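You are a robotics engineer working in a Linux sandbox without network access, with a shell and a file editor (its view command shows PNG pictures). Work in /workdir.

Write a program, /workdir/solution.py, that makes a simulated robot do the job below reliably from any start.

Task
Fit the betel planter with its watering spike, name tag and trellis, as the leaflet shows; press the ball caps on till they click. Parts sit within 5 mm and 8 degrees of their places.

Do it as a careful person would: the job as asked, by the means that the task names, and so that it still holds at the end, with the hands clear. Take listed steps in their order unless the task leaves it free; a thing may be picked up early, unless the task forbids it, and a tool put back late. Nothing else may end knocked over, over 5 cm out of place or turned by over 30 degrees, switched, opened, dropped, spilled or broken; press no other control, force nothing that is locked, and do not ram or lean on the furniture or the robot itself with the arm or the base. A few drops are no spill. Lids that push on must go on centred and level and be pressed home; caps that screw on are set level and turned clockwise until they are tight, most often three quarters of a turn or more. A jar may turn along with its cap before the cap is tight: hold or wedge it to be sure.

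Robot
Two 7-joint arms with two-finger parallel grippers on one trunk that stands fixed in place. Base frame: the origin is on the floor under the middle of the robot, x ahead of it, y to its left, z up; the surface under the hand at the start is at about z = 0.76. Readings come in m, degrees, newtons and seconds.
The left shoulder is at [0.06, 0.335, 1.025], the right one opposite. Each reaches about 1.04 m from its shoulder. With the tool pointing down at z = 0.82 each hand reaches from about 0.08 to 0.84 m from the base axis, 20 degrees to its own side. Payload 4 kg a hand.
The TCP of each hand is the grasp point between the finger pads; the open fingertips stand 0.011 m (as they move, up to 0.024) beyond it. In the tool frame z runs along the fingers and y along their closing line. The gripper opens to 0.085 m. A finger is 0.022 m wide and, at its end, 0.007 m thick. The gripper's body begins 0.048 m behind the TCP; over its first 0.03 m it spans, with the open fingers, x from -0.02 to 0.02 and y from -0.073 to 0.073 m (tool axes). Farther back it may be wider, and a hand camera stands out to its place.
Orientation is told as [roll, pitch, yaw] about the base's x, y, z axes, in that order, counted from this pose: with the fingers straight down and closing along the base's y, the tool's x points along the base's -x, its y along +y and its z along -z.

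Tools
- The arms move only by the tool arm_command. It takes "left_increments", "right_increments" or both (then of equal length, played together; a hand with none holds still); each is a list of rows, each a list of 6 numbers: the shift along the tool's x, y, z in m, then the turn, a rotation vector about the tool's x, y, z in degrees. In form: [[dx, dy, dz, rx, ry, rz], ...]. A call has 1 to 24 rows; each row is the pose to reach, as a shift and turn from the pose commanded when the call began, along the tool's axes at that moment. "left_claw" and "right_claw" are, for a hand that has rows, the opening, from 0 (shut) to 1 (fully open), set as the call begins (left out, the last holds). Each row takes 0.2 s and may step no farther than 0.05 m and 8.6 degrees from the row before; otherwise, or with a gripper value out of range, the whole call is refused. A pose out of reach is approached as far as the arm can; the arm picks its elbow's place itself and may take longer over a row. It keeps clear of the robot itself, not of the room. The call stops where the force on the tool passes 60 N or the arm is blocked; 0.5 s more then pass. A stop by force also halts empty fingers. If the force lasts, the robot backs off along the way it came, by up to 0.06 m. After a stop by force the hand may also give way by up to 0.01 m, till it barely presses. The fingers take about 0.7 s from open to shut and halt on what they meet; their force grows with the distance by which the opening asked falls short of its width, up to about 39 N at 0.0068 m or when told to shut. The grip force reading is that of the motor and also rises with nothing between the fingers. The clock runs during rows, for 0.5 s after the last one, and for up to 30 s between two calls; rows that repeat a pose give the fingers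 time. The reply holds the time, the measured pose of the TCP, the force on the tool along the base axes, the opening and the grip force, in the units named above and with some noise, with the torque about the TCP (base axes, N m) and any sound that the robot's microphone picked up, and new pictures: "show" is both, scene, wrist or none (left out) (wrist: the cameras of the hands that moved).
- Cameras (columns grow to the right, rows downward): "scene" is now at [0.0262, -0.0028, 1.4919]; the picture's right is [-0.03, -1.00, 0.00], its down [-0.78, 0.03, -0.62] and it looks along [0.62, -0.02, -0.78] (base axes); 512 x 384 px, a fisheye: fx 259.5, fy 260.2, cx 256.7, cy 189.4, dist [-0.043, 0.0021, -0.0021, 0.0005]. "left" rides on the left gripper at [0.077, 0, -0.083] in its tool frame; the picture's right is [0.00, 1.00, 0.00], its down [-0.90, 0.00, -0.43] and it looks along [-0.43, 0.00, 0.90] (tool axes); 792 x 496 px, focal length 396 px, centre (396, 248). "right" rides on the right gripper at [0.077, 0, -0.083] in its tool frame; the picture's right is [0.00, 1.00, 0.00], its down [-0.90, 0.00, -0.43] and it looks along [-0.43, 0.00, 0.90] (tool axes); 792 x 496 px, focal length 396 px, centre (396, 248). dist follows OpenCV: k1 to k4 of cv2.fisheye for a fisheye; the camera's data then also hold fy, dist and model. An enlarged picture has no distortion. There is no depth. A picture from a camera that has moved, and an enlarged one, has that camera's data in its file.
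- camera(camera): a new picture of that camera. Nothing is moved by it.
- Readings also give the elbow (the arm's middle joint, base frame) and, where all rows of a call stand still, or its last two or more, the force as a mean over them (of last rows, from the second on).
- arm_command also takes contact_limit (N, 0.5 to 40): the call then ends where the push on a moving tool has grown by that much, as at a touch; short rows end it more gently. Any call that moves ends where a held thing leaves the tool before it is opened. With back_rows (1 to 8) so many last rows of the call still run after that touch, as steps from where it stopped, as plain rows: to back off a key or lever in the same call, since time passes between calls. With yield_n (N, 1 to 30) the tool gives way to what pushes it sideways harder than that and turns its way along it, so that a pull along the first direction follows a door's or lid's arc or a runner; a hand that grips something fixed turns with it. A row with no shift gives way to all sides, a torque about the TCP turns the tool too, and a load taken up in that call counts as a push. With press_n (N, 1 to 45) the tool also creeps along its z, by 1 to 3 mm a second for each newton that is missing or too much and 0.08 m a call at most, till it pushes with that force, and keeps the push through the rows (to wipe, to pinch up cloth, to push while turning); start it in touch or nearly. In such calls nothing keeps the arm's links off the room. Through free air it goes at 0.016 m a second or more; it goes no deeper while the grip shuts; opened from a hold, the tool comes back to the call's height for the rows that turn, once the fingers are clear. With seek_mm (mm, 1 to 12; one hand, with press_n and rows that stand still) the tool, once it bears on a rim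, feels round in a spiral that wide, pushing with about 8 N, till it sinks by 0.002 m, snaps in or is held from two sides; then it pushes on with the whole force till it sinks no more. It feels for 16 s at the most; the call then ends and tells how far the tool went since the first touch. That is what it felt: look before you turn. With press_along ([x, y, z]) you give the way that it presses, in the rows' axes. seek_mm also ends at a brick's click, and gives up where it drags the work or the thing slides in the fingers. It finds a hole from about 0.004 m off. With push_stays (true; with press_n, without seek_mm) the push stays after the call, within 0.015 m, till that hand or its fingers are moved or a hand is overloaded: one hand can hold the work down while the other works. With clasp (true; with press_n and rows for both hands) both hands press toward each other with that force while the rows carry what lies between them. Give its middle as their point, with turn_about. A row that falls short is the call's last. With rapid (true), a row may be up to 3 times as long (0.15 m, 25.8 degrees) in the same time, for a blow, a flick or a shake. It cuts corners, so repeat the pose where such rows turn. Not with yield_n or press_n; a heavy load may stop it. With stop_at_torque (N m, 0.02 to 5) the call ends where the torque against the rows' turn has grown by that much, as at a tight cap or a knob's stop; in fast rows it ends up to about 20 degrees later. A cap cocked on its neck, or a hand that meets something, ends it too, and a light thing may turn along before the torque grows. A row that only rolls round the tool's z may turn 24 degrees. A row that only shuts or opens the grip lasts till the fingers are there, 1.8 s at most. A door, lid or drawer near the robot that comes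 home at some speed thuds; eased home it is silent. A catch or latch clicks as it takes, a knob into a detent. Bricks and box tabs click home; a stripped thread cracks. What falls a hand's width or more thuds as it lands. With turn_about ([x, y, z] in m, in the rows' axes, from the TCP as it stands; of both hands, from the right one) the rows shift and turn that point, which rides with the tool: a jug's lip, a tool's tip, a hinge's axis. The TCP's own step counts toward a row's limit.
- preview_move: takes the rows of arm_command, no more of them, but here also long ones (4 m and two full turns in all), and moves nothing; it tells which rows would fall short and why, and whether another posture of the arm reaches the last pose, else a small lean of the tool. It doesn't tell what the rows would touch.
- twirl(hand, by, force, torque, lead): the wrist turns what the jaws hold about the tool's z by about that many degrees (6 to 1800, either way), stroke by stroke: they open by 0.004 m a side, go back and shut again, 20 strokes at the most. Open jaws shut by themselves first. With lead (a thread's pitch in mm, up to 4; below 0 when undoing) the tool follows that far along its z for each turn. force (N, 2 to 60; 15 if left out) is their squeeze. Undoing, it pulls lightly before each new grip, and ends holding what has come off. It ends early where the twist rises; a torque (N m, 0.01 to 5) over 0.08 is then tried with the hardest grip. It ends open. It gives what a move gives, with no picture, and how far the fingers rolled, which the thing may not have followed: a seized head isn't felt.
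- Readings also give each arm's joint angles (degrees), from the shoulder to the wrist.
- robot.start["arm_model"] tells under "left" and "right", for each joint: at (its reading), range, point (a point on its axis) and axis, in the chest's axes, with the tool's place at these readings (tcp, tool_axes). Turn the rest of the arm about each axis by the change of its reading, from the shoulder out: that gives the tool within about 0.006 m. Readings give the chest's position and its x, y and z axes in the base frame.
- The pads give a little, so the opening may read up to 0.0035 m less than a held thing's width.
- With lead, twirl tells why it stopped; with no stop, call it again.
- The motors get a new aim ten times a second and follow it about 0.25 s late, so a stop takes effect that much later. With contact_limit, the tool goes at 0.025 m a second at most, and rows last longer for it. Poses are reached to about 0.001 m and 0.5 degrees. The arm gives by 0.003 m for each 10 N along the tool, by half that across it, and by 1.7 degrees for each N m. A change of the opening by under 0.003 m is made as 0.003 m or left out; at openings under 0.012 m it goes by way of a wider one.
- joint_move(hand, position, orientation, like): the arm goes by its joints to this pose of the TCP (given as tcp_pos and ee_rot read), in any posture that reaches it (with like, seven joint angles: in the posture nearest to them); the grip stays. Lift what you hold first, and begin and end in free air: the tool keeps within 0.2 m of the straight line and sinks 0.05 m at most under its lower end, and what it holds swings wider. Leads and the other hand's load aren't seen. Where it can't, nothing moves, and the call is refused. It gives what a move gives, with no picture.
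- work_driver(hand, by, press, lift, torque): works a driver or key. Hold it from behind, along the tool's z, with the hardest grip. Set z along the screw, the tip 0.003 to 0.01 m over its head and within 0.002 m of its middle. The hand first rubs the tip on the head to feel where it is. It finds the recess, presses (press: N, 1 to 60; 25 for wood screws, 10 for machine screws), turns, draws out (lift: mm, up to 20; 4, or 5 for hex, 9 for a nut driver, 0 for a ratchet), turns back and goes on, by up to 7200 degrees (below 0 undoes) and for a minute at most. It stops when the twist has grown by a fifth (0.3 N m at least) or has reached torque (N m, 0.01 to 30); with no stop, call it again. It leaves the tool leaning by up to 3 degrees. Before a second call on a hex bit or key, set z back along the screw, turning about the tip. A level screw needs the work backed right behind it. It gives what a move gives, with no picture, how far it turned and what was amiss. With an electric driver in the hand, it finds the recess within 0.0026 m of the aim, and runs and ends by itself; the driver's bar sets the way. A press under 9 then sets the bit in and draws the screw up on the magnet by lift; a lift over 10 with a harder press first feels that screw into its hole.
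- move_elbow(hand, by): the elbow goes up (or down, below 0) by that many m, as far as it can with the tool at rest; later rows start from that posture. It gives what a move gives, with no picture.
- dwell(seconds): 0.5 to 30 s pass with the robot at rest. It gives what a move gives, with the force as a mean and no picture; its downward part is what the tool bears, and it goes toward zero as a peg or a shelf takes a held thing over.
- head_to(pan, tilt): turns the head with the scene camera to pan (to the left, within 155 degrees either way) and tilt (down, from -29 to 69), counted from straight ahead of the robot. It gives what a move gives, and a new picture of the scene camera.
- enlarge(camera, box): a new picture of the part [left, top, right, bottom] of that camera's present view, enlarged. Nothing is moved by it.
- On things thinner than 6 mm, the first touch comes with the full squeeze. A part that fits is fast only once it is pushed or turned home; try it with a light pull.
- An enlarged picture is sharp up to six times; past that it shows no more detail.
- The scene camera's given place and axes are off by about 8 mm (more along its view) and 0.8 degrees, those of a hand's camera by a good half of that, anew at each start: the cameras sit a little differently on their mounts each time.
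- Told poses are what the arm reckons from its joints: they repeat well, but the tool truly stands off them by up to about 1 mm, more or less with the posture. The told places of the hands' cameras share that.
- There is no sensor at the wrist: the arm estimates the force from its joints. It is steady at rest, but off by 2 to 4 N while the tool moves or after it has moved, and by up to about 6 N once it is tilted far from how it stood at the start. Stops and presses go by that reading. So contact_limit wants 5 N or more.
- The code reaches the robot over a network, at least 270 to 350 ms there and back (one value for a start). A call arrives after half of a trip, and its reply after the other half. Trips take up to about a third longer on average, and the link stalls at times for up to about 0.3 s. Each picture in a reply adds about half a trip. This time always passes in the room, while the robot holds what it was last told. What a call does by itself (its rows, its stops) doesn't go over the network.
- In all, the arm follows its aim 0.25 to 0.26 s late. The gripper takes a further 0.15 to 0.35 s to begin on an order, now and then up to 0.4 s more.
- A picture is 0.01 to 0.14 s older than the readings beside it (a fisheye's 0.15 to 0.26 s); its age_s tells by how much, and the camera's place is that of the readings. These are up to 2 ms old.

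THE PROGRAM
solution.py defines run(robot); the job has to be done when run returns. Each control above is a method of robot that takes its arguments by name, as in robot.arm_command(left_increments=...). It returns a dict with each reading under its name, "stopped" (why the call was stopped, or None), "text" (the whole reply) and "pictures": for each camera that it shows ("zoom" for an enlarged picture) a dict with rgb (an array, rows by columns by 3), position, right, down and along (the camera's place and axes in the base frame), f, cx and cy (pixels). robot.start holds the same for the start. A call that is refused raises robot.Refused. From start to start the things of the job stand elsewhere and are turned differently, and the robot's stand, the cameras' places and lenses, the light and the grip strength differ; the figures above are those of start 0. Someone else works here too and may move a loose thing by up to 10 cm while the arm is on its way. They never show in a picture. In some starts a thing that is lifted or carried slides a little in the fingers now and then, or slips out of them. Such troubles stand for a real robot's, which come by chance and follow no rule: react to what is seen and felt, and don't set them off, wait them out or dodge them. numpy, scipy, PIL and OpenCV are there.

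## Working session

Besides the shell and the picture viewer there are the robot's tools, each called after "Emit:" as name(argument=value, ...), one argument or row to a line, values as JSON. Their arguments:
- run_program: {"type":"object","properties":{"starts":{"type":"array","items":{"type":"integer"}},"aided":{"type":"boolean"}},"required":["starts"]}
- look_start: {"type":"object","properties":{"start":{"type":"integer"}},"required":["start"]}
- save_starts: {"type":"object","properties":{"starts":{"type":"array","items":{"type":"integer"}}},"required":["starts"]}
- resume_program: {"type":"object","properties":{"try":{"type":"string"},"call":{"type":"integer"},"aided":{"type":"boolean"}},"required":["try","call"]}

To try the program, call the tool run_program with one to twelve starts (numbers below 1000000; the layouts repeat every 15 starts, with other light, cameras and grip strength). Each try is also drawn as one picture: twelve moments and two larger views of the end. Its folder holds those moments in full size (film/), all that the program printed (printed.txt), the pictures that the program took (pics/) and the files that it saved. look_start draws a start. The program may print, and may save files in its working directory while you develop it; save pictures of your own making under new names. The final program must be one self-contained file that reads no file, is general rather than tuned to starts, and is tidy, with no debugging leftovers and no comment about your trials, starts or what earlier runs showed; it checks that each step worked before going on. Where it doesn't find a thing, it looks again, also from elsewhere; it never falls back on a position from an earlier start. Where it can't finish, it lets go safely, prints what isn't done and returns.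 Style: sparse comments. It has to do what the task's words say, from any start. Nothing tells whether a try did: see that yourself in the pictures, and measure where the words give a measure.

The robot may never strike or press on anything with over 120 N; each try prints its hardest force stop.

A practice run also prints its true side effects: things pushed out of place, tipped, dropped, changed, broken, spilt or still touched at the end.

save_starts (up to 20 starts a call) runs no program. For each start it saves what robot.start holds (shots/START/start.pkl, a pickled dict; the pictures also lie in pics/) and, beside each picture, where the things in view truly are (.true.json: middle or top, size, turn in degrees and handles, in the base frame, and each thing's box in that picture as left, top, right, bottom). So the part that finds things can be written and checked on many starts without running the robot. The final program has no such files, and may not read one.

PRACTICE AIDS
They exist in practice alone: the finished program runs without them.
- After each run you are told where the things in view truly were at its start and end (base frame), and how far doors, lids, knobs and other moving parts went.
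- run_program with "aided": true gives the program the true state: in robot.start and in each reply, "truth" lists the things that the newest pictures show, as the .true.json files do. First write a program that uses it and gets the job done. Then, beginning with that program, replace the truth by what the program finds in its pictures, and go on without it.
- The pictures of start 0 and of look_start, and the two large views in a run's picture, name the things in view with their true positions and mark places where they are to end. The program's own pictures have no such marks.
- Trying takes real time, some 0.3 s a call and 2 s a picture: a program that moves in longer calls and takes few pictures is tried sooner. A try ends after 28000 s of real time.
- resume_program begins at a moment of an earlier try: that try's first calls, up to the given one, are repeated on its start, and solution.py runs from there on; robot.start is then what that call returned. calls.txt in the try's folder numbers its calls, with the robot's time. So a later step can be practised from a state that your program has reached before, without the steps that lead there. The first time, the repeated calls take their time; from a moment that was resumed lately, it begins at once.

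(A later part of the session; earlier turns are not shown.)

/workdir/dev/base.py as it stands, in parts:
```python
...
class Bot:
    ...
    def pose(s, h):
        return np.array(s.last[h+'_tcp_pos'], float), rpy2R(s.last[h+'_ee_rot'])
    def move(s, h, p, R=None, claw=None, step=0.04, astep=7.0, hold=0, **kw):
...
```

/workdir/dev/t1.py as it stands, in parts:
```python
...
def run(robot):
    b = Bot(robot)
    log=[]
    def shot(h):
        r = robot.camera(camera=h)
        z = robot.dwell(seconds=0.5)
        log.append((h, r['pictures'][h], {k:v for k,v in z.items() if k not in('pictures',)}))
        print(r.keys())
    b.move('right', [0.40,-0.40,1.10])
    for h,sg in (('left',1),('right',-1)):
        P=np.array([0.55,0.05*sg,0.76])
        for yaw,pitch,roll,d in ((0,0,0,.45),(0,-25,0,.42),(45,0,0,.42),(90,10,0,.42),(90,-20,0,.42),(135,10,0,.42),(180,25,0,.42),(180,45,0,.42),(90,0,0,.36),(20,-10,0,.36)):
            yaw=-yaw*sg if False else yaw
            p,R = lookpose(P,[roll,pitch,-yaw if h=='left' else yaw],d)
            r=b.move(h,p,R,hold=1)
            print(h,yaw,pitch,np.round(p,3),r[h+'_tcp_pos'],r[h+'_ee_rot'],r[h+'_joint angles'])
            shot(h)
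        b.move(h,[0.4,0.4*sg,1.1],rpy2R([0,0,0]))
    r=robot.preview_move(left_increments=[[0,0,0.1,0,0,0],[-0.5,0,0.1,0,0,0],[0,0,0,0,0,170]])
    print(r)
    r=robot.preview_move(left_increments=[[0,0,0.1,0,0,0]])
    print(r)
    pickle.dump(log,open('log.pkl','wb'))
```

```bash
cd /workdir; cat > dev/ba.py <<'EOF'
import pickle, sys, numpy as np, cv2
from scipy.spatial.transform import Rotation as Rot
from scipy.optimize import least_squares
from scipy.sparse import lil_matrix
log=pickle.load(open(sys.argv[1],'rb'))
keep=[]
for h,p,z in log:
    if any(h==k[0] and np.linalg.norm(p['position']-k[1]['position'])<0.02 for k in keep): continue
    keep.append((h,p,z))
print(len(keep))
sift=cv2.SIFT_create(3000,contrastThreshold=0.02)
F=[]
def ray(p,uv): return ((uv[:,0:1]-p['cx'])/p['f'])*p['right']+((uv[:,1:2]-p['cy'])/p['f'])*p['down']+p['along']
for h,p,z in keep:
    g=cv2.cvtColor(p['rgb'],cv2.COLOR_RGB2GRAY)
    k,d=sift.detectAndCompute(g,None)
    uv=np.array([a.pt for a in k])+0.5
    r=ray(p,uv); W=p['position']+r*((0.76-p['position'][2])/r[:,2])[:,None]
    F.append((uv,d,W))
bf=cv2.BFMatcher()
pairs=[]
for i in range(len(keep)):
    for j in range(i):
        m=bf.knnMatch(F[i][1],F[j][1],k=2)
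        m=np.array([(a.queryIdx,a.trainIdx) for a,b in m if a.distance<0.75*b.distance])
        ok=np.linalg.norm(F[i][2][m[:,0]]-F[j][2][m[:,1]],axis=1)<0.03
        m=m[ok]
        if len(m)<20: continue
        H,inl=cv2.findHomography(F[i][0][m[:,0]],F[j][0][m[:,1]],cv2.RANSAC,1.0)
        m=m[inl[:,0]>0]
        pairs.append((i,j,F[i][0][m[:,0]],F[j][0][m[:,1]]))
print([len(p[2]) for p in pairs])
N=len(keep)
def cams(x):
    out=[]
    for i,(h,p,z) in enumerate(keep):
        o=0 if h=='left' else 10
        R=np.stack([p['right'],p['down'],p['along']],1); U,_,V=np.linalg.svd(R); R=U@V
        pos=p['position']+R@x[o:o+3]*1e-3
        R=R@Rot.from_rotvec(x[o+3:o+6],degrees=True).as_matrix()
        e=x[21+6*i:27+6*i]
        out.append((pos+e[:3]*1e-3,Rot.from_rotvec(e[3:],degrees=True).as_matrix()@R,p['f']+x[o+6],p['cx']+x[o+7],p['cy']+x[o+8],x[o+9]*0.01))
    return out
def hit(c,uv,z):
    pos,R,f,cx,cy,k=c
    a=(uv-[cx,cy])/f; a=a*(1+k*(a**2).sum(1))[:,None]
    r=np.c_[a,np.ones(len(uv))]@R.T
    return (pos+r*((z-pos[2])/r[:,2])[:,None])[:,:2]
def res(x,sp,sr):
    C=cams(x); z=0.76+x[20]*1e-3
    r=[((hit(C[i],a,z)-hit(C[j],b,z))/0.0005).ravel() for i,j,a,b in pairs]
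    e=x[21:].reshape(-1,6)
    return np.concatenate(r+[(e[:,:3]/sp).ravel(),(e[:,3:]/sr).ravel(),x[[0,1,2,10,11,12]]/5,x[[7,8,17,18]]/2])
np.set_printoptions(precision=2,suppress=True,linewidth=150)
for sp,sr in((1e-4,1e-5),(0.3,0.03)):
    s=least_squares(res,np.zeros(21+6*N),args=(sp,sr),loss='soft_l1',max_nfev=30,x_scale='jac')
    x=s.x; print('left',x[:10]);print('right',x[10:20]);print('z',x[20],'rms',np.median(np.abs(s.fun))*0.5*1.48); 
    if sp>0.01: print(x[21:].reshape(-1,6))
EOF
time python3 dev/ba.py runs/005_start0/log.pkl
```

```text
10
[177, 287, 47, 198, 31, 413, 299, 173, 228, 172, 391, 83, 156, 169, 165, 144, 196, 25, 29, 65, 252, 258, 39, 136, 146, 102, 424, 161, 225, 48, 119, 135, 89, 356, 142, 754, 285, 75, 112, 109, 100, 427, 267, 482, 363]
left [ 1.91  0.98 -3.   -0.13 -0.09 -0.13  0.56 -0.49 -0.05 -0.13]
right [-0.03  4.39 -3.84 -0.36  0.59 -0.05  1.02 -0.09  0.04 -0.16]
z -0.0045578992987117305 rms 0.30861329742131627
left [-36.68  38.09 251.4   -0.2   -0.16  -0.03   0.89  -0.2    0.31  -0.15]
right [ 34.83  38.71 251.58  -0.4    0.53   0.03   0.69   0.1    0.43  -0.12]
z 63.55876954230101 rms 0.058395299434202616
[[-18.52   0.18 -21.28   0.01   0.01  -0.  ]
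 [ -0.15  -0.97  -0.25   0.02  -0.01  -0.01]
 [  1.36  -4.41  -1.74  -0.02   0.01   0.01]
 [ 12.78  -1.42   1.46  -0.    -0.01   0.02]
 [-26.6    5.29  33.37  -0.     0.01  -0.  ]
 [-17.94   0.39 -20.9    0.     0.02   0.01]
 [  0.54   0.2    0.05  -0.01  -0.    -0.01]
 [  0.16   3.3   -1.08   0.02   0.01  -0.16]
 [ 10.91  -0.16   1.71  -0.    -0.     0.02]
 [-29.27  -6.07  33.08  -0.    -0.01   0.01]]
real	0m23.476s
user	0m34.553s
sys	0m0.413s
```

```bash
cd /workdir; python3 - <<'EOF'
s=open('dev/ba.py').read()
s=s.replace("r=[((hit(C[i],a,z)-hit(C[j],b,z))/0.0005).ravel() for i,j,a,b in pairs]","r=[((hit(C[i],a,z)-hit(C[j],b,z))/0.0005*0.4/(C[i][0][2]/2+C[j][0][2]/2-z)*np.sqrt(30/max(30,len(a)))).ravel() for i,j,a,b in pairs]")
s=s.replace("x[[7,8,17,18]]/2]","x[[7,8,17,18]]/0.02,x[[9,19]]/KP,x[[6,16]]/FP]")
s=s.replace("for sp,sr in((1e-4,1e-5),(0.3,0.03)):","for sp,sr,KP,FP in((1e-4,1e-5,1e-4,1e-3),(0.3,0.03,1,5),(0.3,0.03,1e-4,1e-3)):")
s=s.replace("+0.5\n","+0.25\n")
s=s.replace("loss='soft_l1',","")
open('dev/ba.py','w').write(s)
EOF
time python3 dev/ba.py runs/005_start0/log.pkl
```

```text
10
[177, 287, 47, 209, 31, 413, 299, 173, 228, 172, 391, 83, 156, 169, 165, 144, 196, 25, 29, 65, 252, 258, 39, 136, 146, 102, 424, 161, 226, 48, 119, 135, 89, 356, 133, 754, 286, 75, 112, 109, 100, 427, 267, 482, 363]
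left [ 1.85  0.97 -2.8  -0.17  0.02 -0.14  0.   -0.01 -0.01  0.  ]
right [-0.09  4.45 -2.96 -0.38  0.64 -0.07  0.   -0.01 -0.   -0.  ]
z -0.014321504528670233 rms 0.11928585170085756
left [ 2.93  0.85 -3.24 -0.17 -0.11 -0.06  0.92 -0.   -0.   -0.14]
right [ 0.76  4.42 -3.31 -0.37  0.56  0.04  0.63  0.    0.   -0.13]
z -0.022869515038813407 rms 0.08150001877821557
[[ 0.02  0.11  0.09  0.02  0.   -0.  ]
 [-0.12 -0.03  0.13  0.03 -0.02 -0.02]
 [-0.03 -0.11 -0.23 -0.01  0.02  0.01]
 [ 0.06  0.12 -0.08  0.01  0.01  0.02]
 [ 0.01 -0.08  0.07  0.    0.   -0.  ]
 [ 0.08  0.06 -0.1  -0.    0.02  0.03]
 [ 0.09  0.01 -0.13 -0.03  0.02 -0.01]
 [-0.02  0.03 -0.03  0.03  0.01 -0.12]
 [ 0.    0.06  0.26  0.02 -0.    0.05]
 [-0.09 -0.16  0.01  0.   -0.01  0.03]]
left [ 2.8   0.91 -2.84 -0.16 -0.08 -0.07  0.   -0.   -0.   -0.  ]
right [ 0.78  4.48 -3.21 -0.37  0.55  0.03  0.   -0.    0.   -0.  ]
z -0.06573385701557537 rms 0.08186513009479207
[[ 0.03  0.12  0.06  0.01 -0.01 -0.  ]
 [-0.13 -0.01  0.12  0.03 -0.03 -0.02]
 [-0.03 -0.13 -0.21 -0.01  0.02  0.01]
 [ 0.04  0.1  -0.05  0.02  0.02  0.02]
 [ 0.01 -0.07  0.06  0.    0.   -0.  ]
 [ 0.08  0.07 -0.12  0.    0.01  0.03]
 [ 0.1   0.02 -0.15 -0.03  0.01 -0.01]
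 [-0.03  0.04  0.    0.02  0.01 -0.12]
 [-0.    0.05  0.3   0.01 -0.    0.05]
 [-0.06 -0.19 -0.01  0.01 -0.01  0.03]]
real	0m24.370s
user	0m35.946s
sys	0m0.392s
```

```bash
cd /workdir
cat > dev/kin.py <<'EOF'
import numpy as np
from scipy.spatial.transform import Rotation as Rot
UP = np.array([0.0, 0.0, 1.0])
R0 = np.diag([-1.0, 1.0, -1.0])


def unit(v):
    v = np.asarray(v, float)
    return v / np.maximum(np.linalg.norm(v, axis=-1, keepdims=True), 1e-12)


def turn(rotvec):
    return Rot.from_rotvec(rotvec).as_matrix()


def rotvec(R):
    return Rot.from_matrix(R).as_rotvec()


def frame(p=(0, 0, 0), R=np.eye(3)):
    T = np.eye(4)
    T[:3, :3], T[:3, 3] = R, p
    return T


def inv(T):
    return frame(-T[:3, :3].T @ T[:3, 3], T[:3, :3].T)


def apply(T, P):
    return np.asarray(P, float) @ T[:3, :3].T + T[:3, 3]


def shifted(T, d):
    return frame(T[:3, 3] + d, T[:3, :3])


def tool_axes(yaw, pitch, roll=0.0):
    return Rot.from_euler('xyz', [roll, pitch, yaw], degrees=True).as_matrix() @ R0


class Kinematics:
    """One arm's chain, evaluated for many postures at once (angles in radians)."""

    def __init__(self, start, hand):
        m = start['arm_model'][hand]
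        chest = frame(start['chest position'], np.array(start['chest axes']).T)
        self.side = 1.0 if hand == 'left' else -1.0
        self.at = np.radians(m['at'])
        self.lo, self.hi = np.radians(m['range']).T
        self.point = apply(chest, m['point'])
        self.axis = unit(np.array(m['axis']) @ chest[:3, :3].T)
        self.tool = chest @ frame(m['tcp'], Rot.from_matrix(np.array(m['tool_axes']).T).as_matrix())
        self.K = np.cross(np.eye(3)[None], self.axis[:, None])

    def forward(self, q):
        """Tool frames, and each joint's point and axis."""
        d = np.atleast_2d(q) - self.at
        R, t = np.tile(np.eye(3), (len(d), 1, 1)), np.zeros((len(d), 3))
        points, axes = [], []
        for j, K in enumerate(self.K):
            points.append(R @ self.point[j] + t)
            axes.append(R @ self.axis[j])
            a = d[:, j, None, None]
            R = R @ (np.eye(3) + np.sin(a) * K + (1 - np.cos(a)) * (K @ K))
            t = points[-1] - R @ self.point[j]
        T = np.tile(np.eye(4), (len(d), 1, 1))
        T[:, :3, :3], T[:, :3, 3] = R @ self.tool[:3, :3], R @ self.tool[:3, 3] + t
        return T, np.stack(points, 1), np.stack(axes, 1)

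    def solve(self, goal, q, steps=25, comfort=0.0):
        """Damped least squares from q; with comfort the spare freedom avoids joint ends and a low elbow."""
        q = np.atleast_2d(q).copy()
        goal = np.broadcast_to(goal, (len(q), 4, 4))
        for i in range(steps + 1):
            T, P, A = self.forward(q)
            e = np.c_[goal[:, :3, 3] - T[:, :3, 3], 0.3 * rotvec(goal[:, :3, :3] @ T[:, :3, :3].transpose(0, 2, 1))]
            size = np.linalg.norm(e, axis=1)
            if i == steps:
                return q, size
            J = np.concatenate([np.cross(A, T[:, None, :3, 3] - P), 0.3 * A], 2)
            room = np.minimum(q - self.lo, self.hi - q)
            W = np.clip(room / 0.15, 0.03, 1.0)[:, :, None]
            inverse = (W * J) @ np.linalg.inv(J.transpose(0, 2, 1) @ (W * J) + 3e-4 * np.eye(6))
            e *= np.minimum(1, 0.15 / np.maximum(size, 1e-9))[:, None]
            dq = (inverse @ e[:, :, None])[:, :, 0]
            if comfort and i < steps - 4:
                g = np.exp((self.lo - q) / 0.3) - np.exp((q - self.hi) / 0.3)
                g[:, :3] += np.cross(A[:, :3], P[:, 3:4] - P[:, :3]) @ [0, 0.3 * self.side, 0.6]
                dq += comfort * (g - (inverse @ (J.transpose(0, 2, 1) @ g[:, :, None]))[:, :, 0])
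            q = np.clip(q + np.clip(dq, -0.5, 0.5), self.lo, self.hi)

    def margin(self, q):
        room = np.minimum(q - self.lo, self.hi - q)
        room[..., 3] = np.minimum(q[..., 3] - 0.3, self.hi[3] - q[..., 3])
        return np.degrees(room.min(-1))

    def seeds(self):
        base = np.radians([[0, 30, -30, 85, 10, 65, j7] for j7 in (-110, 0, 110)]
                          + [[0, 50, -30, 90, 30, -50, j7] for j7 in (-90, 90)]
                          + [[0, 60, -70, 90, j5, j6, j7] for j5, j6 in ((100, 60), (-80, -60)) for j7 in (-90, 90)])
        return base
EOF
cat > /tmp/t.py <<'EOF'
import sys,pickle,time; sys.path.insert(0,'dev')
from kin import *
d=pickle.load(open('shots/0/start.pkl','rb'))
log=pickle.load(open('runs/005_start0/log.pkl','rb'))
K={h:Kinematics(d,h) for h in('left','right')}
np.set_printoptions(precision=2,suppress=True,linewidth=150)
for h,p,z in log[::2]:
    T=K[h].forward(np.radians(z[h+'_joint angles']))[0][0]
    r=z[h+'_ee_rot']
    print(h,(T[:3,3]-z[h+'_tcp_pos'])*1000,np.degrees(rotvec(T[:3,:3]@tool_axes(r[2],r[1],r[0]).T)))
k=K['right']
# rung reach: pitch-only grasp
for z in (0.99,1.06):
  print('z',z)
  for x,y in ((0.6,0.0),(0.66,0.16),(0.71,0.14),(0.765,0.03)):
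    out=[]
    for yaw in range(0,180,15):
        best=None
        for h in ('right','left'):
            k=K[h]; S=k.seeds()
            c=[(pt,f,off) for pt in range(-60,61,10) for f in (0,180) for off in (-0.05,0,0.05)]
            G=np.array([frame([x+off*np.cos(np.radians(yaw)),y+off*np.sin(np.radians(yaw)),z],tool_axes(yaw+f,pt)) for pt,f,off in c])
            t=time.time();q,e=k.solve(np.repeat(G,len(S),0),np.tile(S,(len(G),1)),30,0.5)
            ok=(e<0.002)&(k.margin(q)>3)
            ok=ok.reshape(len(G),-1).any(1)
            m=min([abs(c[i][0]) for i in np.where(ok)[0]],default=99)
            out.append(m)
    print(x,y,'R',out[0::2],'L',out[1::2],round(time.time()-t,2))
EOF
python3 /tmp/t.py
```

```text
left [-0.16  0.78 -0.41] [0.1  0.01 0.06]
left [0.22 0.08 0.38] [ 0.04 -0.08  0.03]
left [-0.36 -0.21 -0.23] [ 0.04 -0.01  0.01]
left [-0.1  -0.43 -0.1 ] [-0.07  0.07 -0.09]
left [-0.26  0.28 -0.53] [0.02 0.08 0.03]
right [-0.01 -0.35 -0.1 ] [-0.07  0.02 -0.08]
right [-0.01  0.06 -0.6 ] [-0.08  0.02 -0.05]
right [-0.04  0.14  0.  ] [ 0.   -0.08 -0.04]
right [-0.02  0.22 -0.1 ] [ 0.07  0.03 -0.08]
right [-0.23  0.58 -0.38] [-0.    0.03 -0.06]
z 0.99
0.6 0.0 R [0, 0, 0, 0, 0, 0, 0, 0, 0, 0, 0, 0] L [0, 0, 0, 0, 0, 0, 0, 0, 0, 0, 0, 0] 0.13
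0.66 0.16 R [20, 20, 20, 10, 20, 20, 30, 60, 99, 99, 99, 30] L [0, 0, 0, 0, 0, 0, 0, 0, 0, 0, 0, 0] 0.17
0.71 0.14 R [30, 20, 20, 20, 20, 30, 40, 99, 99, 99, 99, 40] L [0, 0, 0, 0, 0, 30, 0, 0, 0, 0, 0, 0] 0.16
0.765 0.03 R [20, 20, 20, 20, 20, 30, 60, 99, 99, 99, 40, 30] L [20, 20, 30, 60, 99, 99, 50, 30, 20, 10, 10, 10] 0.15
z 1.06
0.6 0.0 R [0, 0, 0, 0, 0, 0, 0, 0, 0, 0, 0, 0] L [0, 0, 0, 0, 0, 0, 0, 0, 0, 0, 0, 0] 0.15
0.66 0.16 R [30, 20, 20, 20, 20, 30, 40, 99, 99, 99, 99, 40] L [0, 0, 0, 0, 0, 0, 0, 0, 0, 0, 0, 0] 0.15
0.71 0.14 R [30, 30, 20, 30, 30, 30, 50, 99, 99, 99, 99, 50] L [0, 0, 10, 10, 40, 99, 30, 10, 10, 0, 0, 0] 0.15
0.765 0.03 R [30, 20, 20, 20, 30, 40, 99, 99, 99, 99, 50, 30] L [20, 30, 40, 99, 99, 99, 99, 40, 30, 20, 20, 20] 0.12
```

```bash
cd /workdir; cat > dev/base.py <<'EOF'
import cv2, time, pickle
CAM = np.array([0.077,0,-0.083])
ALONG = unit([-0.43,0,0.903])
class Arm:
    def __init__(s, bot, h):
        s.b=bot; s.h=h; s.k=Kinematics(bot.r.start,h); s.aim=s.pose
    @property
    def pose(s):
        r=s.b.last[s.h+'_ee_rot']; return frame(s.b.last[s.h+'_tcp_pos'], tool_axes(r[2],r[1],r[0]))
    @property
    def q(s): return np.radians(s.b.last[s.h+'_joint angles'])
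    def ik(s,T):
        S=np.vstack([s.q,s.k.seeds()]); q,e=s.k.solve(T,S,40,0.4)
        m=s.k.margin(q); c=np.abs(q-s.q).sum(1)*3-np.minimum(m,25)+1e4*(e>0.001)
        i=np.argmin(c)
        if e[i]>0.001: print('NO IK',T[:3,3])
        return q[i]
    def jump(s,T,q=None):
        if q is None: q=s.ik(T)
        t=s.b.last['time']; q0=s.q
        n=int(np.ceil(np.abs(q-q0).max()/np.radians(200)))
        for i in range(1,n+1):
            qi=q0+(q-q0)*i/n
            Ti=T if i==n else s.k.forward(qi)[0][0]
            s.b.last=s.b.r.joint_move(hand=s.h,position=Ti[:3,3].tolist(),orientation=Rot.from_matrix(Ti[:3,:3]@R0).as_euler('xyz',degrees=True).tolist(),like=np.degrees(qi).tolist())
        s.aim=T
        print('jump',s.h,round(s.b.last['time']-t,1),'s dq',np.degrees(q-q0).round(),'err',np.degrees(s.q-q).round(),((s.pose[:3,3]-T[:3,3])*1e3).round(1),s.b.last['stopped'])
    def line(s,T,claw=None,step=0.04,astep=7.0,hold=0,**kw):
        A=s.aim; d=T[:3,3]-A[:3,3]; rv=rotvec(A[:3,:3].T@T[:3,:3])
        n=max(1,int(np.ceil(np.linalg.norm(d)/step)),int(np.ceil(np.degrees(np.linalg.norm(rv))/astep)))
        poses=[frame(A[:3,3]+d*i/n,A[:3,:3]@turn(rv*i/n)) for i in range(1,n+1)]
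        poses+=[T]*hold
        while poses:
            ch,poses=poses[:24],poses[24:]
            rel=[inv(s.aim)@P for P in ch]
            a={s.h+'_increments':[np.r_[P[:3,3],np.degrees(rotvec(P[:3,:3]))].tolist() for P in rel]}
            if claw is not None: a[s.h+'_claw']=float(np.clip(claw/0.085,0,1))
            r=s.b.last=s.b.r.arm_command(**a,**kw); s.aim=ch[-1]
            if r['stopped'] or 'out of reach' in r['text'] or 'press_n' in kw:
                print('STOP',r['stopped'],[l for l in r['text'].split('\n') if 'reach' in l]); s.aim=s.pose; break
        return s.b.last
    def state(s,msg=''):
        r=s.b.last;h=s.h
        extra=[l for l in r['text'].split('\n') if not l.startswith(('left_','right_','time','chest','head','left joints','right joints'))]
        print(msg,'t',r['time'],r[h+'_tcp_pos'],r[h+'_ee_rot'],'F',r[h+'_force'],'M',r[h+'_moment'],'gap',r[h+'_finger_gap'],r[h+'_gripper_force'],extra)
    def look(s,P,R,d):
        return frame(np.array(P)-R@(CAM+ALONG*d),R)
    def zoom(s,P,w):
        T=s.pose; c=apply(inv(T),P)-CAM
        z=c@ALONG; u=396+396*c[1]/z; v=248+396*(c@np.cross(ALONG,[0,1,0]))/z
        w=max(132,396*w/z); hh=w*496/792
        u=np.clip(u,w/2,792-w/2); v=np.clip(v,hh/2,496-hh/2)
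        return s.b.r.enlarge(camera=s.h,box=[int(u-w/2),int(v-hh/2),int(u+w/2),int(v+hh/2)])
class Bot:
    def __init__(s,robot):
        s.r=robot; s.last=robot.start
        s.left=Arm(s,'left'); s.right=Arm(s,'right')
EOF
cat > dev/t1.py <<'EOF'
def run(robot):
    b = Bot(robot); L,R=b.left,b.right
    log={}
    def z(a,name,P,w):
        p=a.zoom(P,w)['pictures']['zoom']; log[name]=(a.h,p)
    R.line(frame([0.45,-0.35,1.1],tool_axes(0,0)))
    L.jump(frame([0.5,0.2,1.1],tool_axes(180,25)))
    L.line(L.look([0.612,-0.053,0.84],tool_axes(209,25.5),0.25),hold=2)
    z(L,'planter_top',[0.612,-0.053,0.84],0.24)
    z(L,'socket_top',[0.566,-0.033,0.84],0.08)
    z(L,'slot_top',[0.603,-0.098,0.84],0.08)
    L.line(L.look([0.567,0.162,0.78],tool_axes(180,25.5),0.2),hold=2)
    z(L,'cap_top',[0.567,0.162,0.78],0.06)
    L.line(frame([0.5,0.2,1.1],tool_axes(180,25)))
    L.jump(frame([0.4,0.15,1.1],tool_axes(0,-30)))
    L.line(L.look([0.612,-0.053,0.87],tool_axes(-10,-50),0.27),hold=2)
    z(L,'planter_side',[0.612,-0.053,0.86],0.32)
    z(L,'peg_side',[0.576,0.0126,0.85],0.06)
    L.line(frame([0.35,0.1,1.0],tool_axes(0,-50)))
    L.line(L.look([0.57,0.262,0.84],tool_axes(25,-60),0.25),hold=2)
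    z(L,'canes_side',[0.57,0.262,0.84],0.28)
    z(L,'long_pin',[0.613,0.261,0.895],0.06)
    z(L,'short_pin',[0.523,0.263,0.845],0.06)
    L.line(frame([0.35,0.3,1.0],tool_axes(0,-50)))
    R.jump(frame([0.5,-0.35,1.1],tool_axes(180,25)))
    R.line(R.look([0.555,-0.37,0.786],tool_axes(184,25.5),0.25),hold=2)
    z(R,'rungs_top',[0.555,-0.37,0.786],0.24)
    z(R,'rung_hole',[0.52,-0.298,0.786],0.06)
    z(R,'holder_top',[0.66,-0.3,0.80],0.1)
    R.jump(R.look([0.664,-0.423,0.82],tool_axes(184,-10),0.25))
    z(R,'tag_back',[0.664,-0.423,0.82],0.1)
    R.line(frame([0.5,-0.35,1.1],tool_axes(180,25)))
    R.jump(frame([0.35,-0.35,1.1],tool_axes(0,-30)))
    R.line(R.look([0.45,-0.431,0.795],tool_axes(-20,-55),0.22),hold=2)
    z(R,'spike_side',[0.45,-0.431,0.795],0.13)
    z(R,'tag_side',[0.664,-0.423,0.81],0.14)
    pickle.dump(log,open('log.pkl','wb'))
EOF
cat dev/kin.py dev/base.py dev/t1.py > solution.py
```

```text
(no output)
```

Emit:
run_program(
  starts=[0],
  aided=true,
)

```text
start 0: the program crashed; ended at 57 s after 25 calls; force stops 0; side effects: none; picture: runs/006_start0/film.png
truly, at the start (base frame, m): betel planter middle [0.612, -0.053, 0.854], turned -61.0 degrees; long cane middle [0.615, 0.346, 0.839], turned -91.0 degrees; rung middle [0.525, -0.373, 0.782], turned -86.0 degrees; short cane middle [0.525, 0.348, 0.812], turned -91.0 degrees; long cane middle [0.613, 0.261, 0.839], turned -91.0 degrees; rung middle [0.585, -0.369, 0.782], turned -86.0 degrees; short cane middle [0.523, 0.263, 0.812], turned -91.0 degrees; watering spike middle [0.45, -0.431, 0.794], turned 64.0 degrees; name tag middle [0.664, -0.423, 0.807], turned -86.0 degrees; ball cap middle [0.567, 0.162, 0.78], turned 145.0 degrees; ball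 cap middle [0.479, 0.41, 0.78], turned -30.0 degrees; cane board middle [0.553, 0.263, 0.775], turned -91.0 degrees; rung board middle [0.595, -0.368, 0.782], turned -86.0 degrees
truly, at the end (base frame, m): betel planter middle [0.612, -0.053, 0.854], turned -61.0 degrees; long cane middle [0.615, 0.346, 0.839], turned -91.0 degrees; rung middle [0.525, -0.373, 0.782], turned -86.0 degrees; short cane middle [0.525, 0.348, 0.812], turned -91.0 degrees; long cane middle [0.613, 0.261, 0.839], turned -91.0 degrees; rung middle [0.585, -0.369, 0.782], turned -86.0 degrees; short cane middle [0.523, 0.263, 0.812], turned -91.0 degrees; watering spike middle [0.45, -0.431, 0.794], turned 64.0 degrees; name tag middle [0.664, -0.423, 0.807], turned -86.0 degrees; ball cap middle [0.567, 0.162, 0.78], turned 145.0 degrees; ball cap middle [0.479, 0.41, 0.78], turned -30.0 degrees; rung board middle [0.595, -0.368, 0.782], turned -86.0 degrees; cane board middle [0.553, 0.263, 0.775], turned -91.0 degrees; steel cup of fennel seeds middle [0.88, -0.35, 0.78], turned -90.0 degrees; side plate middle [0.81, -0.635, 0.77], turned -90.0 degrees; steel cup of cardamom pods middle [0.915, -0.435, 0.78], turned -90.0 degrees
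jump left 10.2 s dq [   6.   -6.    8.   13.    9.  -30. -184.] err [ 5. -0.  6.  0. -0.  0.  1.] [ 0.  -0.1  0.1] None
jump left 9.1 s dq [  1. -11. -15.  12.   6.  -2. 161.] err [ 4.  0.  4.  0.  1.  0. -1.] [ 0.2  0.4 -0.4] None
STOP None ['left hand out of reach, approached as far as the arm can: row 1 (row 1: joint 4 at its end (1 is at the shoulder); short by 0.004 m and 1.0 degrees)']
jump right 9.6 s dq [   1.  -12.   10.   17.   -9.  -32. -171.] err [ 6. -0.  6.  0.  0.  0.  0.] [ 0.6  0.3 -0.6] None
NO IK [ 0.71866901 -0.41917717  0.95525358]
Traceback (most recent call last):
  File "solution.py", line 189, in run
    R.jump(R.look([0.664,-0.423,0.82],tool_axes(184,-10),0.25))
    ~~~~~~^^^^^^^^^^^^^^^^^^^^^^^^^^^^^^^^^^^^^^^^^^^^^^^^^^^^^
  File "solution.py", line 127, in jump
    s.b.last=s.b.r.joint_move(hand=s.h,position=Ti[:3,3].tolist(),orientation=Rot.from_matrix(Ti[:3,:3]@R0).as_euler('xyz',degrees=True).tolist(),like=np.degrees(qi).tolist())
             ~~~~~~~~~~~~~~~~^^^^^^^^^^^^^^^^^^^^^^^^^^^^^^^^^^^^^^^^^^^^^^^^^^^^^^^^^^^^^^^^^^^^^^^^^^^^^^^^^^^^^^^^^^^^^^^^^^^^^^^^^^^^^^^^^^^^^^^^^^^^^^^^^^^^^^^^^^^^^^^^^^
Refused: it found no way there; nothing moved
```

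```bash
cd /workdir; sed -i 's/R.jump(R.look(\[0.664,-0.423,0.82\],tool_axes(184,-10),0.25))/R.line(frame([0.66,-0.423,0.93],tool_axes(184,8)),hold=2)/' dev/t1.py; cat dev/kin.py dev/base.py dev/t1.py > solution.py
```

```text
(no output)
```

Emit:
run_program(
  starts=[0],
  aided=true,
)

```text
start 0: the program ran to its end; ended at 71 s after 31 calls; force stops 0; side effects: none; picture: runs/007_start0/film.png
truly, at the start (base frame, m): betel planter middle [0.612, -0.053, 0.854], turned -61.0 degrees; long cane middle [0.615, 0.346, 0.839], turned -91.0 degrees; rung middle [0.525, -0.373, 0.782], turned -86.0 degrees; short cane middle [0.525, 0.348, 0.812], turned -91.0 degrees; long cane middle [0.613, 0.261, 0.839], turned -91.0 degrees; rung middle [0.585, -0.369, 0.782], turned -86.0 degrees; short cane middle [0.523, 0.263, 0.812], turned -91.0 degrees; watering spike middle [0.45, -0.431, 0.794], turned 64.0 degrees; name tag middle [0.664, -0.423, 0.807], turned -86.0 degrees; ball cap middle [0.567, 0.162, 0.78], turned 145.0 degrees; ball cap middle [0.479, 0.41, 0.78], turned -30.0 degrees; cane board middle [0.553, 0.263, 0.775], turned -91.0 degrees; rung board middle [0.595, -0.368, 0.782], turned -86.0 degrees
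truly, at the end (base frame, m): betel planter middle [0.612, -0.053, 0.854], turned -61.0 degrees; long cane middle [0.615, 0.346, 0.839], turned -91.0 degrees; rung middle [0.525, -0.373, 0.782], turned -86.0 degrees; short cane middle [0.525, 0.348, 0.812], turned -91.0 degrees; long cane middle [0.613, 0.261, 0.839], turned -91.0 degrees; rung middle [0.585, -0.369, 0.782], turned -86.0 degrees; short cane middle [0.523, 0.263, 0.812], turned -91.0 degrees; watering spike middle [0.45, -0.431, 0.794], turned 64.0 degrees; name tag middle [0.664, -0.423, 0.807], turned -86.0 degrees; ball cap middle [0.567, 0.162, 0.78], turned 145.0 degrees; ball cap middle [0.479, 0.41, 0.78], turned -30.0 degrees; cane board middle [0.553, 0.263, 0.775], turned -91.0 degrees; rung board middle [0.595, -0.368, 0.782], turned -86.0 degrees; fresh betel leaf middle [0.821, 0.354, 0.765], its own corners [[0.797, 0.298, 0.764], [0.855, 0.304, 0.765], [0.825, 0.42, 0.764], [0.821, 0.419, 0.764]], 100% lying open
jump left 10.3 s dq [   6.   -6.    8.   13.    9.  -30. -184.] err [ 4. -0.  5. -0. -1.  0.  1.] [-0.1 -0.4  0.5] None
jump left 9.1 s dq [  0. -11. -15.  12.   5.  -2. 161.] err [ 4.  0.  4.  0.  0.  0. -1.] [-0.3  0.4  0. ] None
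STOP None ['left hand out of reach, approached as far as the arm can: row 1 (row 1: joint 4 at its end (1 is at the shoulder); short by 0.004 m and 1.0 degrees)']
jump right 9.6 s dq [  -2.  -12.    6.   17.   -9.  -32. -171.] err [ 5. -0.  5.  0. -0.  0.  0.] [-0.3  0.3  0. ] None
jump right 8.3 s dq [ -26.  -28.    1.   20.  -25.    7. -146.] err [-2. -0. -1. -0. -1.  1.  1.] [-0.1 -0.2 -0.2] None
STOP None ['right hand out of reach, approached as far as the arm can: row 3 (row 3: joint 4 at its end (1 is at the shoulder); short by 0.014 m and 2.0 degrees)']
```

```bash
cd /workdir; cat > dev/rect.py <<'EOF'
import sys,pickle,cv2; sys.path.insert(0,'dev')
from kin import *
from PIL import Image
CAL={'left':[2.8,.91,-2.84,-.16,-.08,-.07],'right':[.78,4.48,-3.21,-.37,.55,.03]}
def cam(h,p):
    R=Rot.from_matrix(np.stack([p['right'],p['down'],p['along']],1)).as_matrix(); x=np.array(CAL[h])
    return frame(p['position']+R@x[:3]*1e-3,R@turn(np.radians(x[3:])))
def rect(h,p,O,ex,ey,xr,yr,s,grid):
    # plane O + x ex + y ey (mm), y up; s px per mm
    xs=np.arange(xr[0],xr[1],1/s); ys=np.arange(yr[1],yr[0],-1/s)
    X,Y=np.meshgrid(xs,ys); W=np.array(O)+(X[...,None]*np.array(ex)+Y[...,None]*np.array(ey))*1e-3
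    c=apply(inv(cam(h,p)),W)
    im=cv2.remap(p['rgb'],(p['cx']-.5+p['f']*c[...,0]/c[...,2]).astype('f4'),(p['cy']-.5+p['f']*c[...,1]/c[...,2]).astype('f4'),cv2.INTER_LINEAR)
    im=(255*(im/255.)**0.7).astype('u1'); o=im.copy()
    for x in range(int(np.ceil(xr[0]/grid))*grid,xr[1],grid):
        u=int(round((x-xr[0])*s)); cv2.line(o,(u,0),(u,im.shape[0]),(255,0,255),1); cv2.putText(im,str(x),(u+1,10),0,0.35,(0,255,255),1)
    for y in range(int(np.ceil(yr[0]/grid))*grid,yr[1],grid):
        v=int(round((yr[1]-y)*s)); cv2.line(o,(0,v),(im.shape[1],v),(255,0,255),1); cv2.putText(im,str(y),(0,v-1),0,0.35,(0,255,255),1)
    return cv2.addWeighted(im,0.7,o,0.3,0)
def side(h,p,xy,xr,yr,s,grid):
    d=unit(np.r_[np.array(xy)-cam(h,p)[:2,3],0]); return rect(h,p,[*xy,0],np.cross(d,UP),UP,xr,yr,s,grid)
def pack(ims,out,W=1600):
    x=y=hm=0; pos=[]
    for i in ims:
        if x+i.shape[1]>W: x=0;y+=hm;hm=0
        pos.append((x,y)); x+=i.shape[1]+4; hm=max(hm,i.shape[0]+4)
    M=np.zeros((y+hm,W,3),'u1')
    for i,(x,y) in zip(ims,pos): M[y:y+i.shape[0],x:x+i.shape[1]]=i
    Image.fromarray(M).save(out)
EOF
cat > /tmp/t.py <<'EOF'
import sys,glob; sys.path.insert(0,'dev')
from rect import *
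log=pickle.load(open(sorted(glob.glob('runs/*/log.pkl'))[-1],'rb'))
a=np.radians(-61); ex=[np.cos(a),np.sin(a),0]; ey=[-np.sin(a),np.cos(a),0]
ims=[rect(*log['planter_top'],[0.612,-0.053,0.84],ex,ey,(-115,115),(-70,70),4,10),
side(*log['peg_side'],(0.612-0.075*ex[0],-0.053-0.075*ex[1]),(-20,20),(825,875),11,5),
rect(*log['planter_side'],[0.612,-0.053,0],ex,UP,(-115,115),(800,960),4,10),
side(*log['spike_side'],(0.45,-0.431),(-30,30),(755,835),8,5)]
pack(ims,'pics/a.png',1420)
EOF
python3 /tmp/t.py; cat runs/007*/printed.txt
```

```text
jump left 10.3 s dq [   6.   -6.    8.   13.    9.  -30. -184.] err [ 4. -0.  5. -0. -1.  0.  1.] [-0.1 -0.4  0.5] None
jump left 9.1 s dq [  0. -11. -15.  12.   5.  -2. 161.] err [ 4.  0.  4.  0.  0.  0. -1.] [-0.3  0.4  0. ] None
STOP None ['left hand out of reach, approached as far as the arm can: row 1 (row 1: joint 4 at its end (1 is at the shoulder); short by 0.004 m and 1.0 degrees)']
jump right 9.6 s dq [  -2.  -12.    6.   17.   -9.  -32. -171.] err [ 5. -0.  5.  0. -0.  0.  0.] [-0.3  0.3  0. ] None
jump right 8.3 s dq [ -26.  -28.    1.   20.  -25.    7. -146.] err [-2. -0. -1. -0. -1.  1.  1.] [-0.1 -0.2 -0.2] None
STOP None ['right hand out of reach, approached as far as the arm can: row 3 (row 3: joint 4 at its end (1 is at the shoulder); short by 0.014 m and 2.0 degrees)']
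```

View /workdir/pics/a.png

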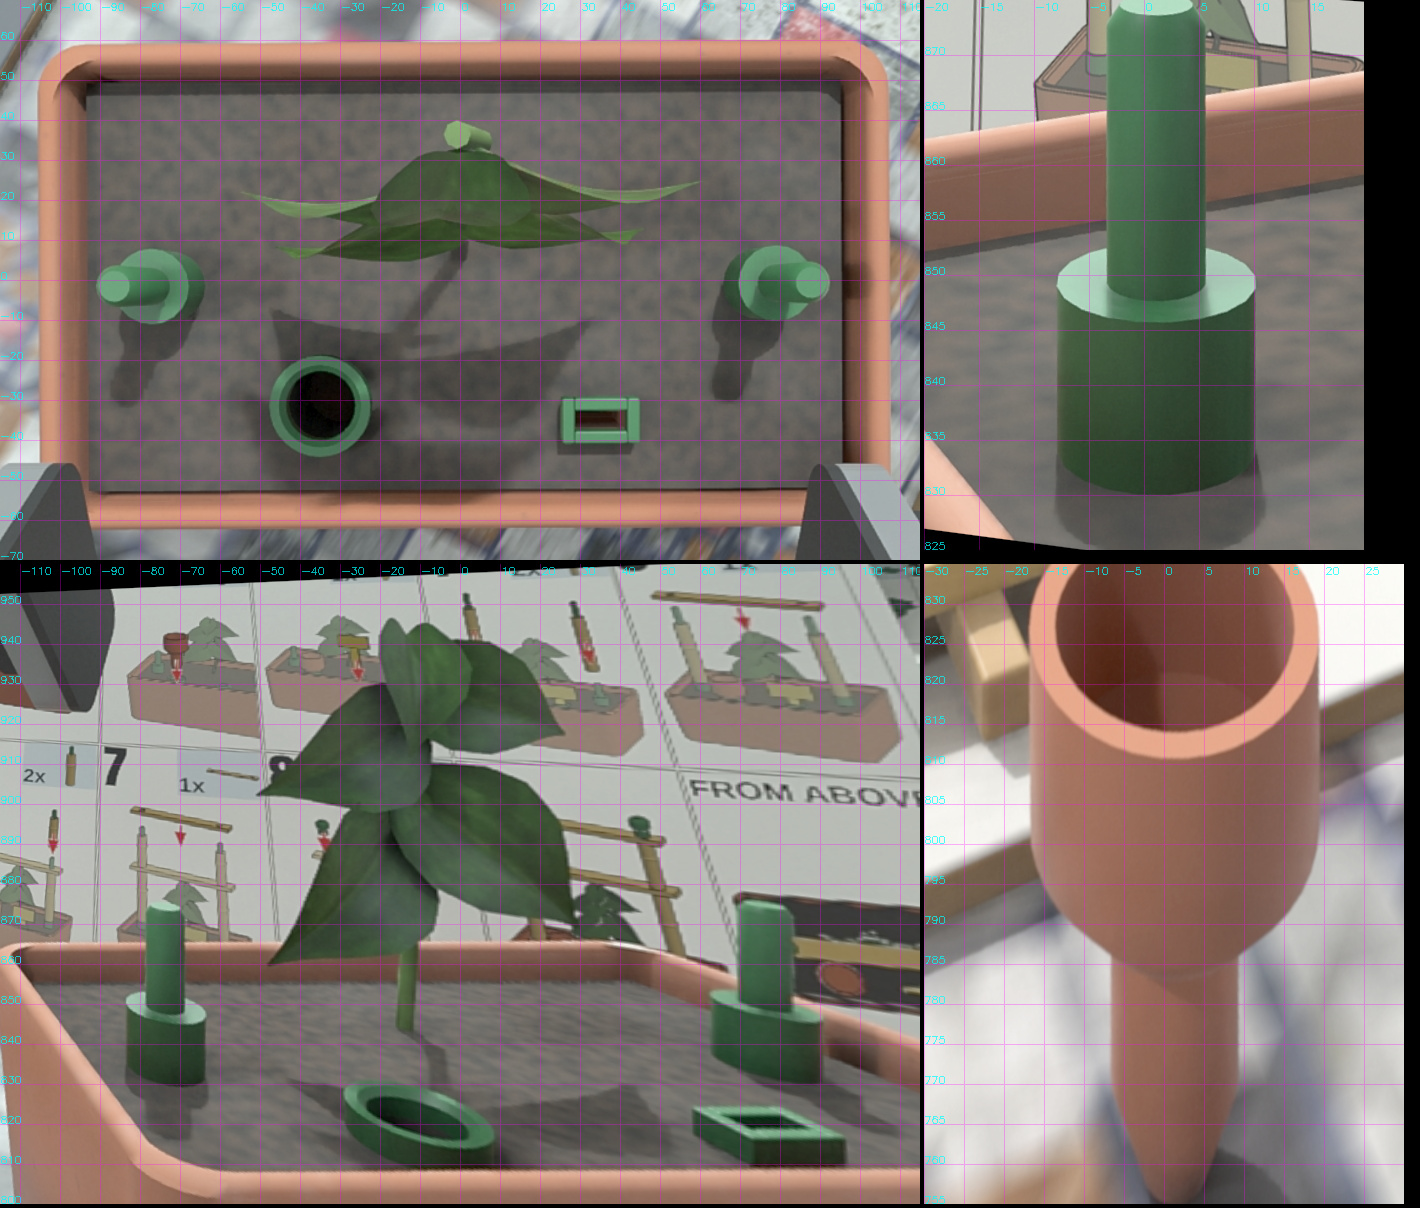

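```bash
cd /workdir; cat > /tmp/t.py <<'EOF'
import sys,glob; sys.path.insert(0,'dev')
from rect import *
log=pickle.load(open(sorted(glob.glob('runs/*/log.pkl'))[-1],'rb'))
def E(a): a=np.radians(a); return [np.cos(a),np.sin(a),0],[-np.sin(a),np.cos(a),0]
ims=[side(*log['canes_side'],(0.613,0.261),(-15,15),(760,915),6,5),
side(*log['canes_side'],(0.523,0.263),(-15,15),(760,915),6,5),
side(*log['long_pin'],(0.613,0.261),(-12,12),(872,915),14,2),
side(*log['short_pin'],(0.523,0.263),(-12,12),(830,862),14,2),
rect(*log['tag_side'],[0.664,-0.423,0],E(-86)[0],UP,(-28,28),(760,850),8,5),
rect(*log['cap_top'],[0.567,0.162,0.779],*E(145),(-20,20),(-16,16),14,2),
rect(*log['rung_hole'],[0.525,-0.373,0.786],*E(-86),(-100,-60),(-16,16),14,2),
rect(*log['holder_top'],[0.595,-0.368,0.80],*E(-86),(-85,-40),(45,85),10,5),
]
pack(ims,'pics/a.png',1600)
ims=[rect(*log['rungs_top'],[0.595,-0.368,0.786],*E(-86),(-110,110),(-90,20),4,10), cv2.resize(log['tag_back'][1]['rgb'],None,fx=.8,fy=.8),
rect(*log['socket_top'],[0.612,-0.053,0.838],*E(-61),(-50,-20),(-46,-16),14,2),rect(*log['slot_top'],[0.612,-0.053,0.838],*E(-61),(20,50),(-46,-22),14,2)]
pack(ims,'pics/b.png',1600)
EOF
python3 /tmp/t.py
```

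```text
(no output)
```

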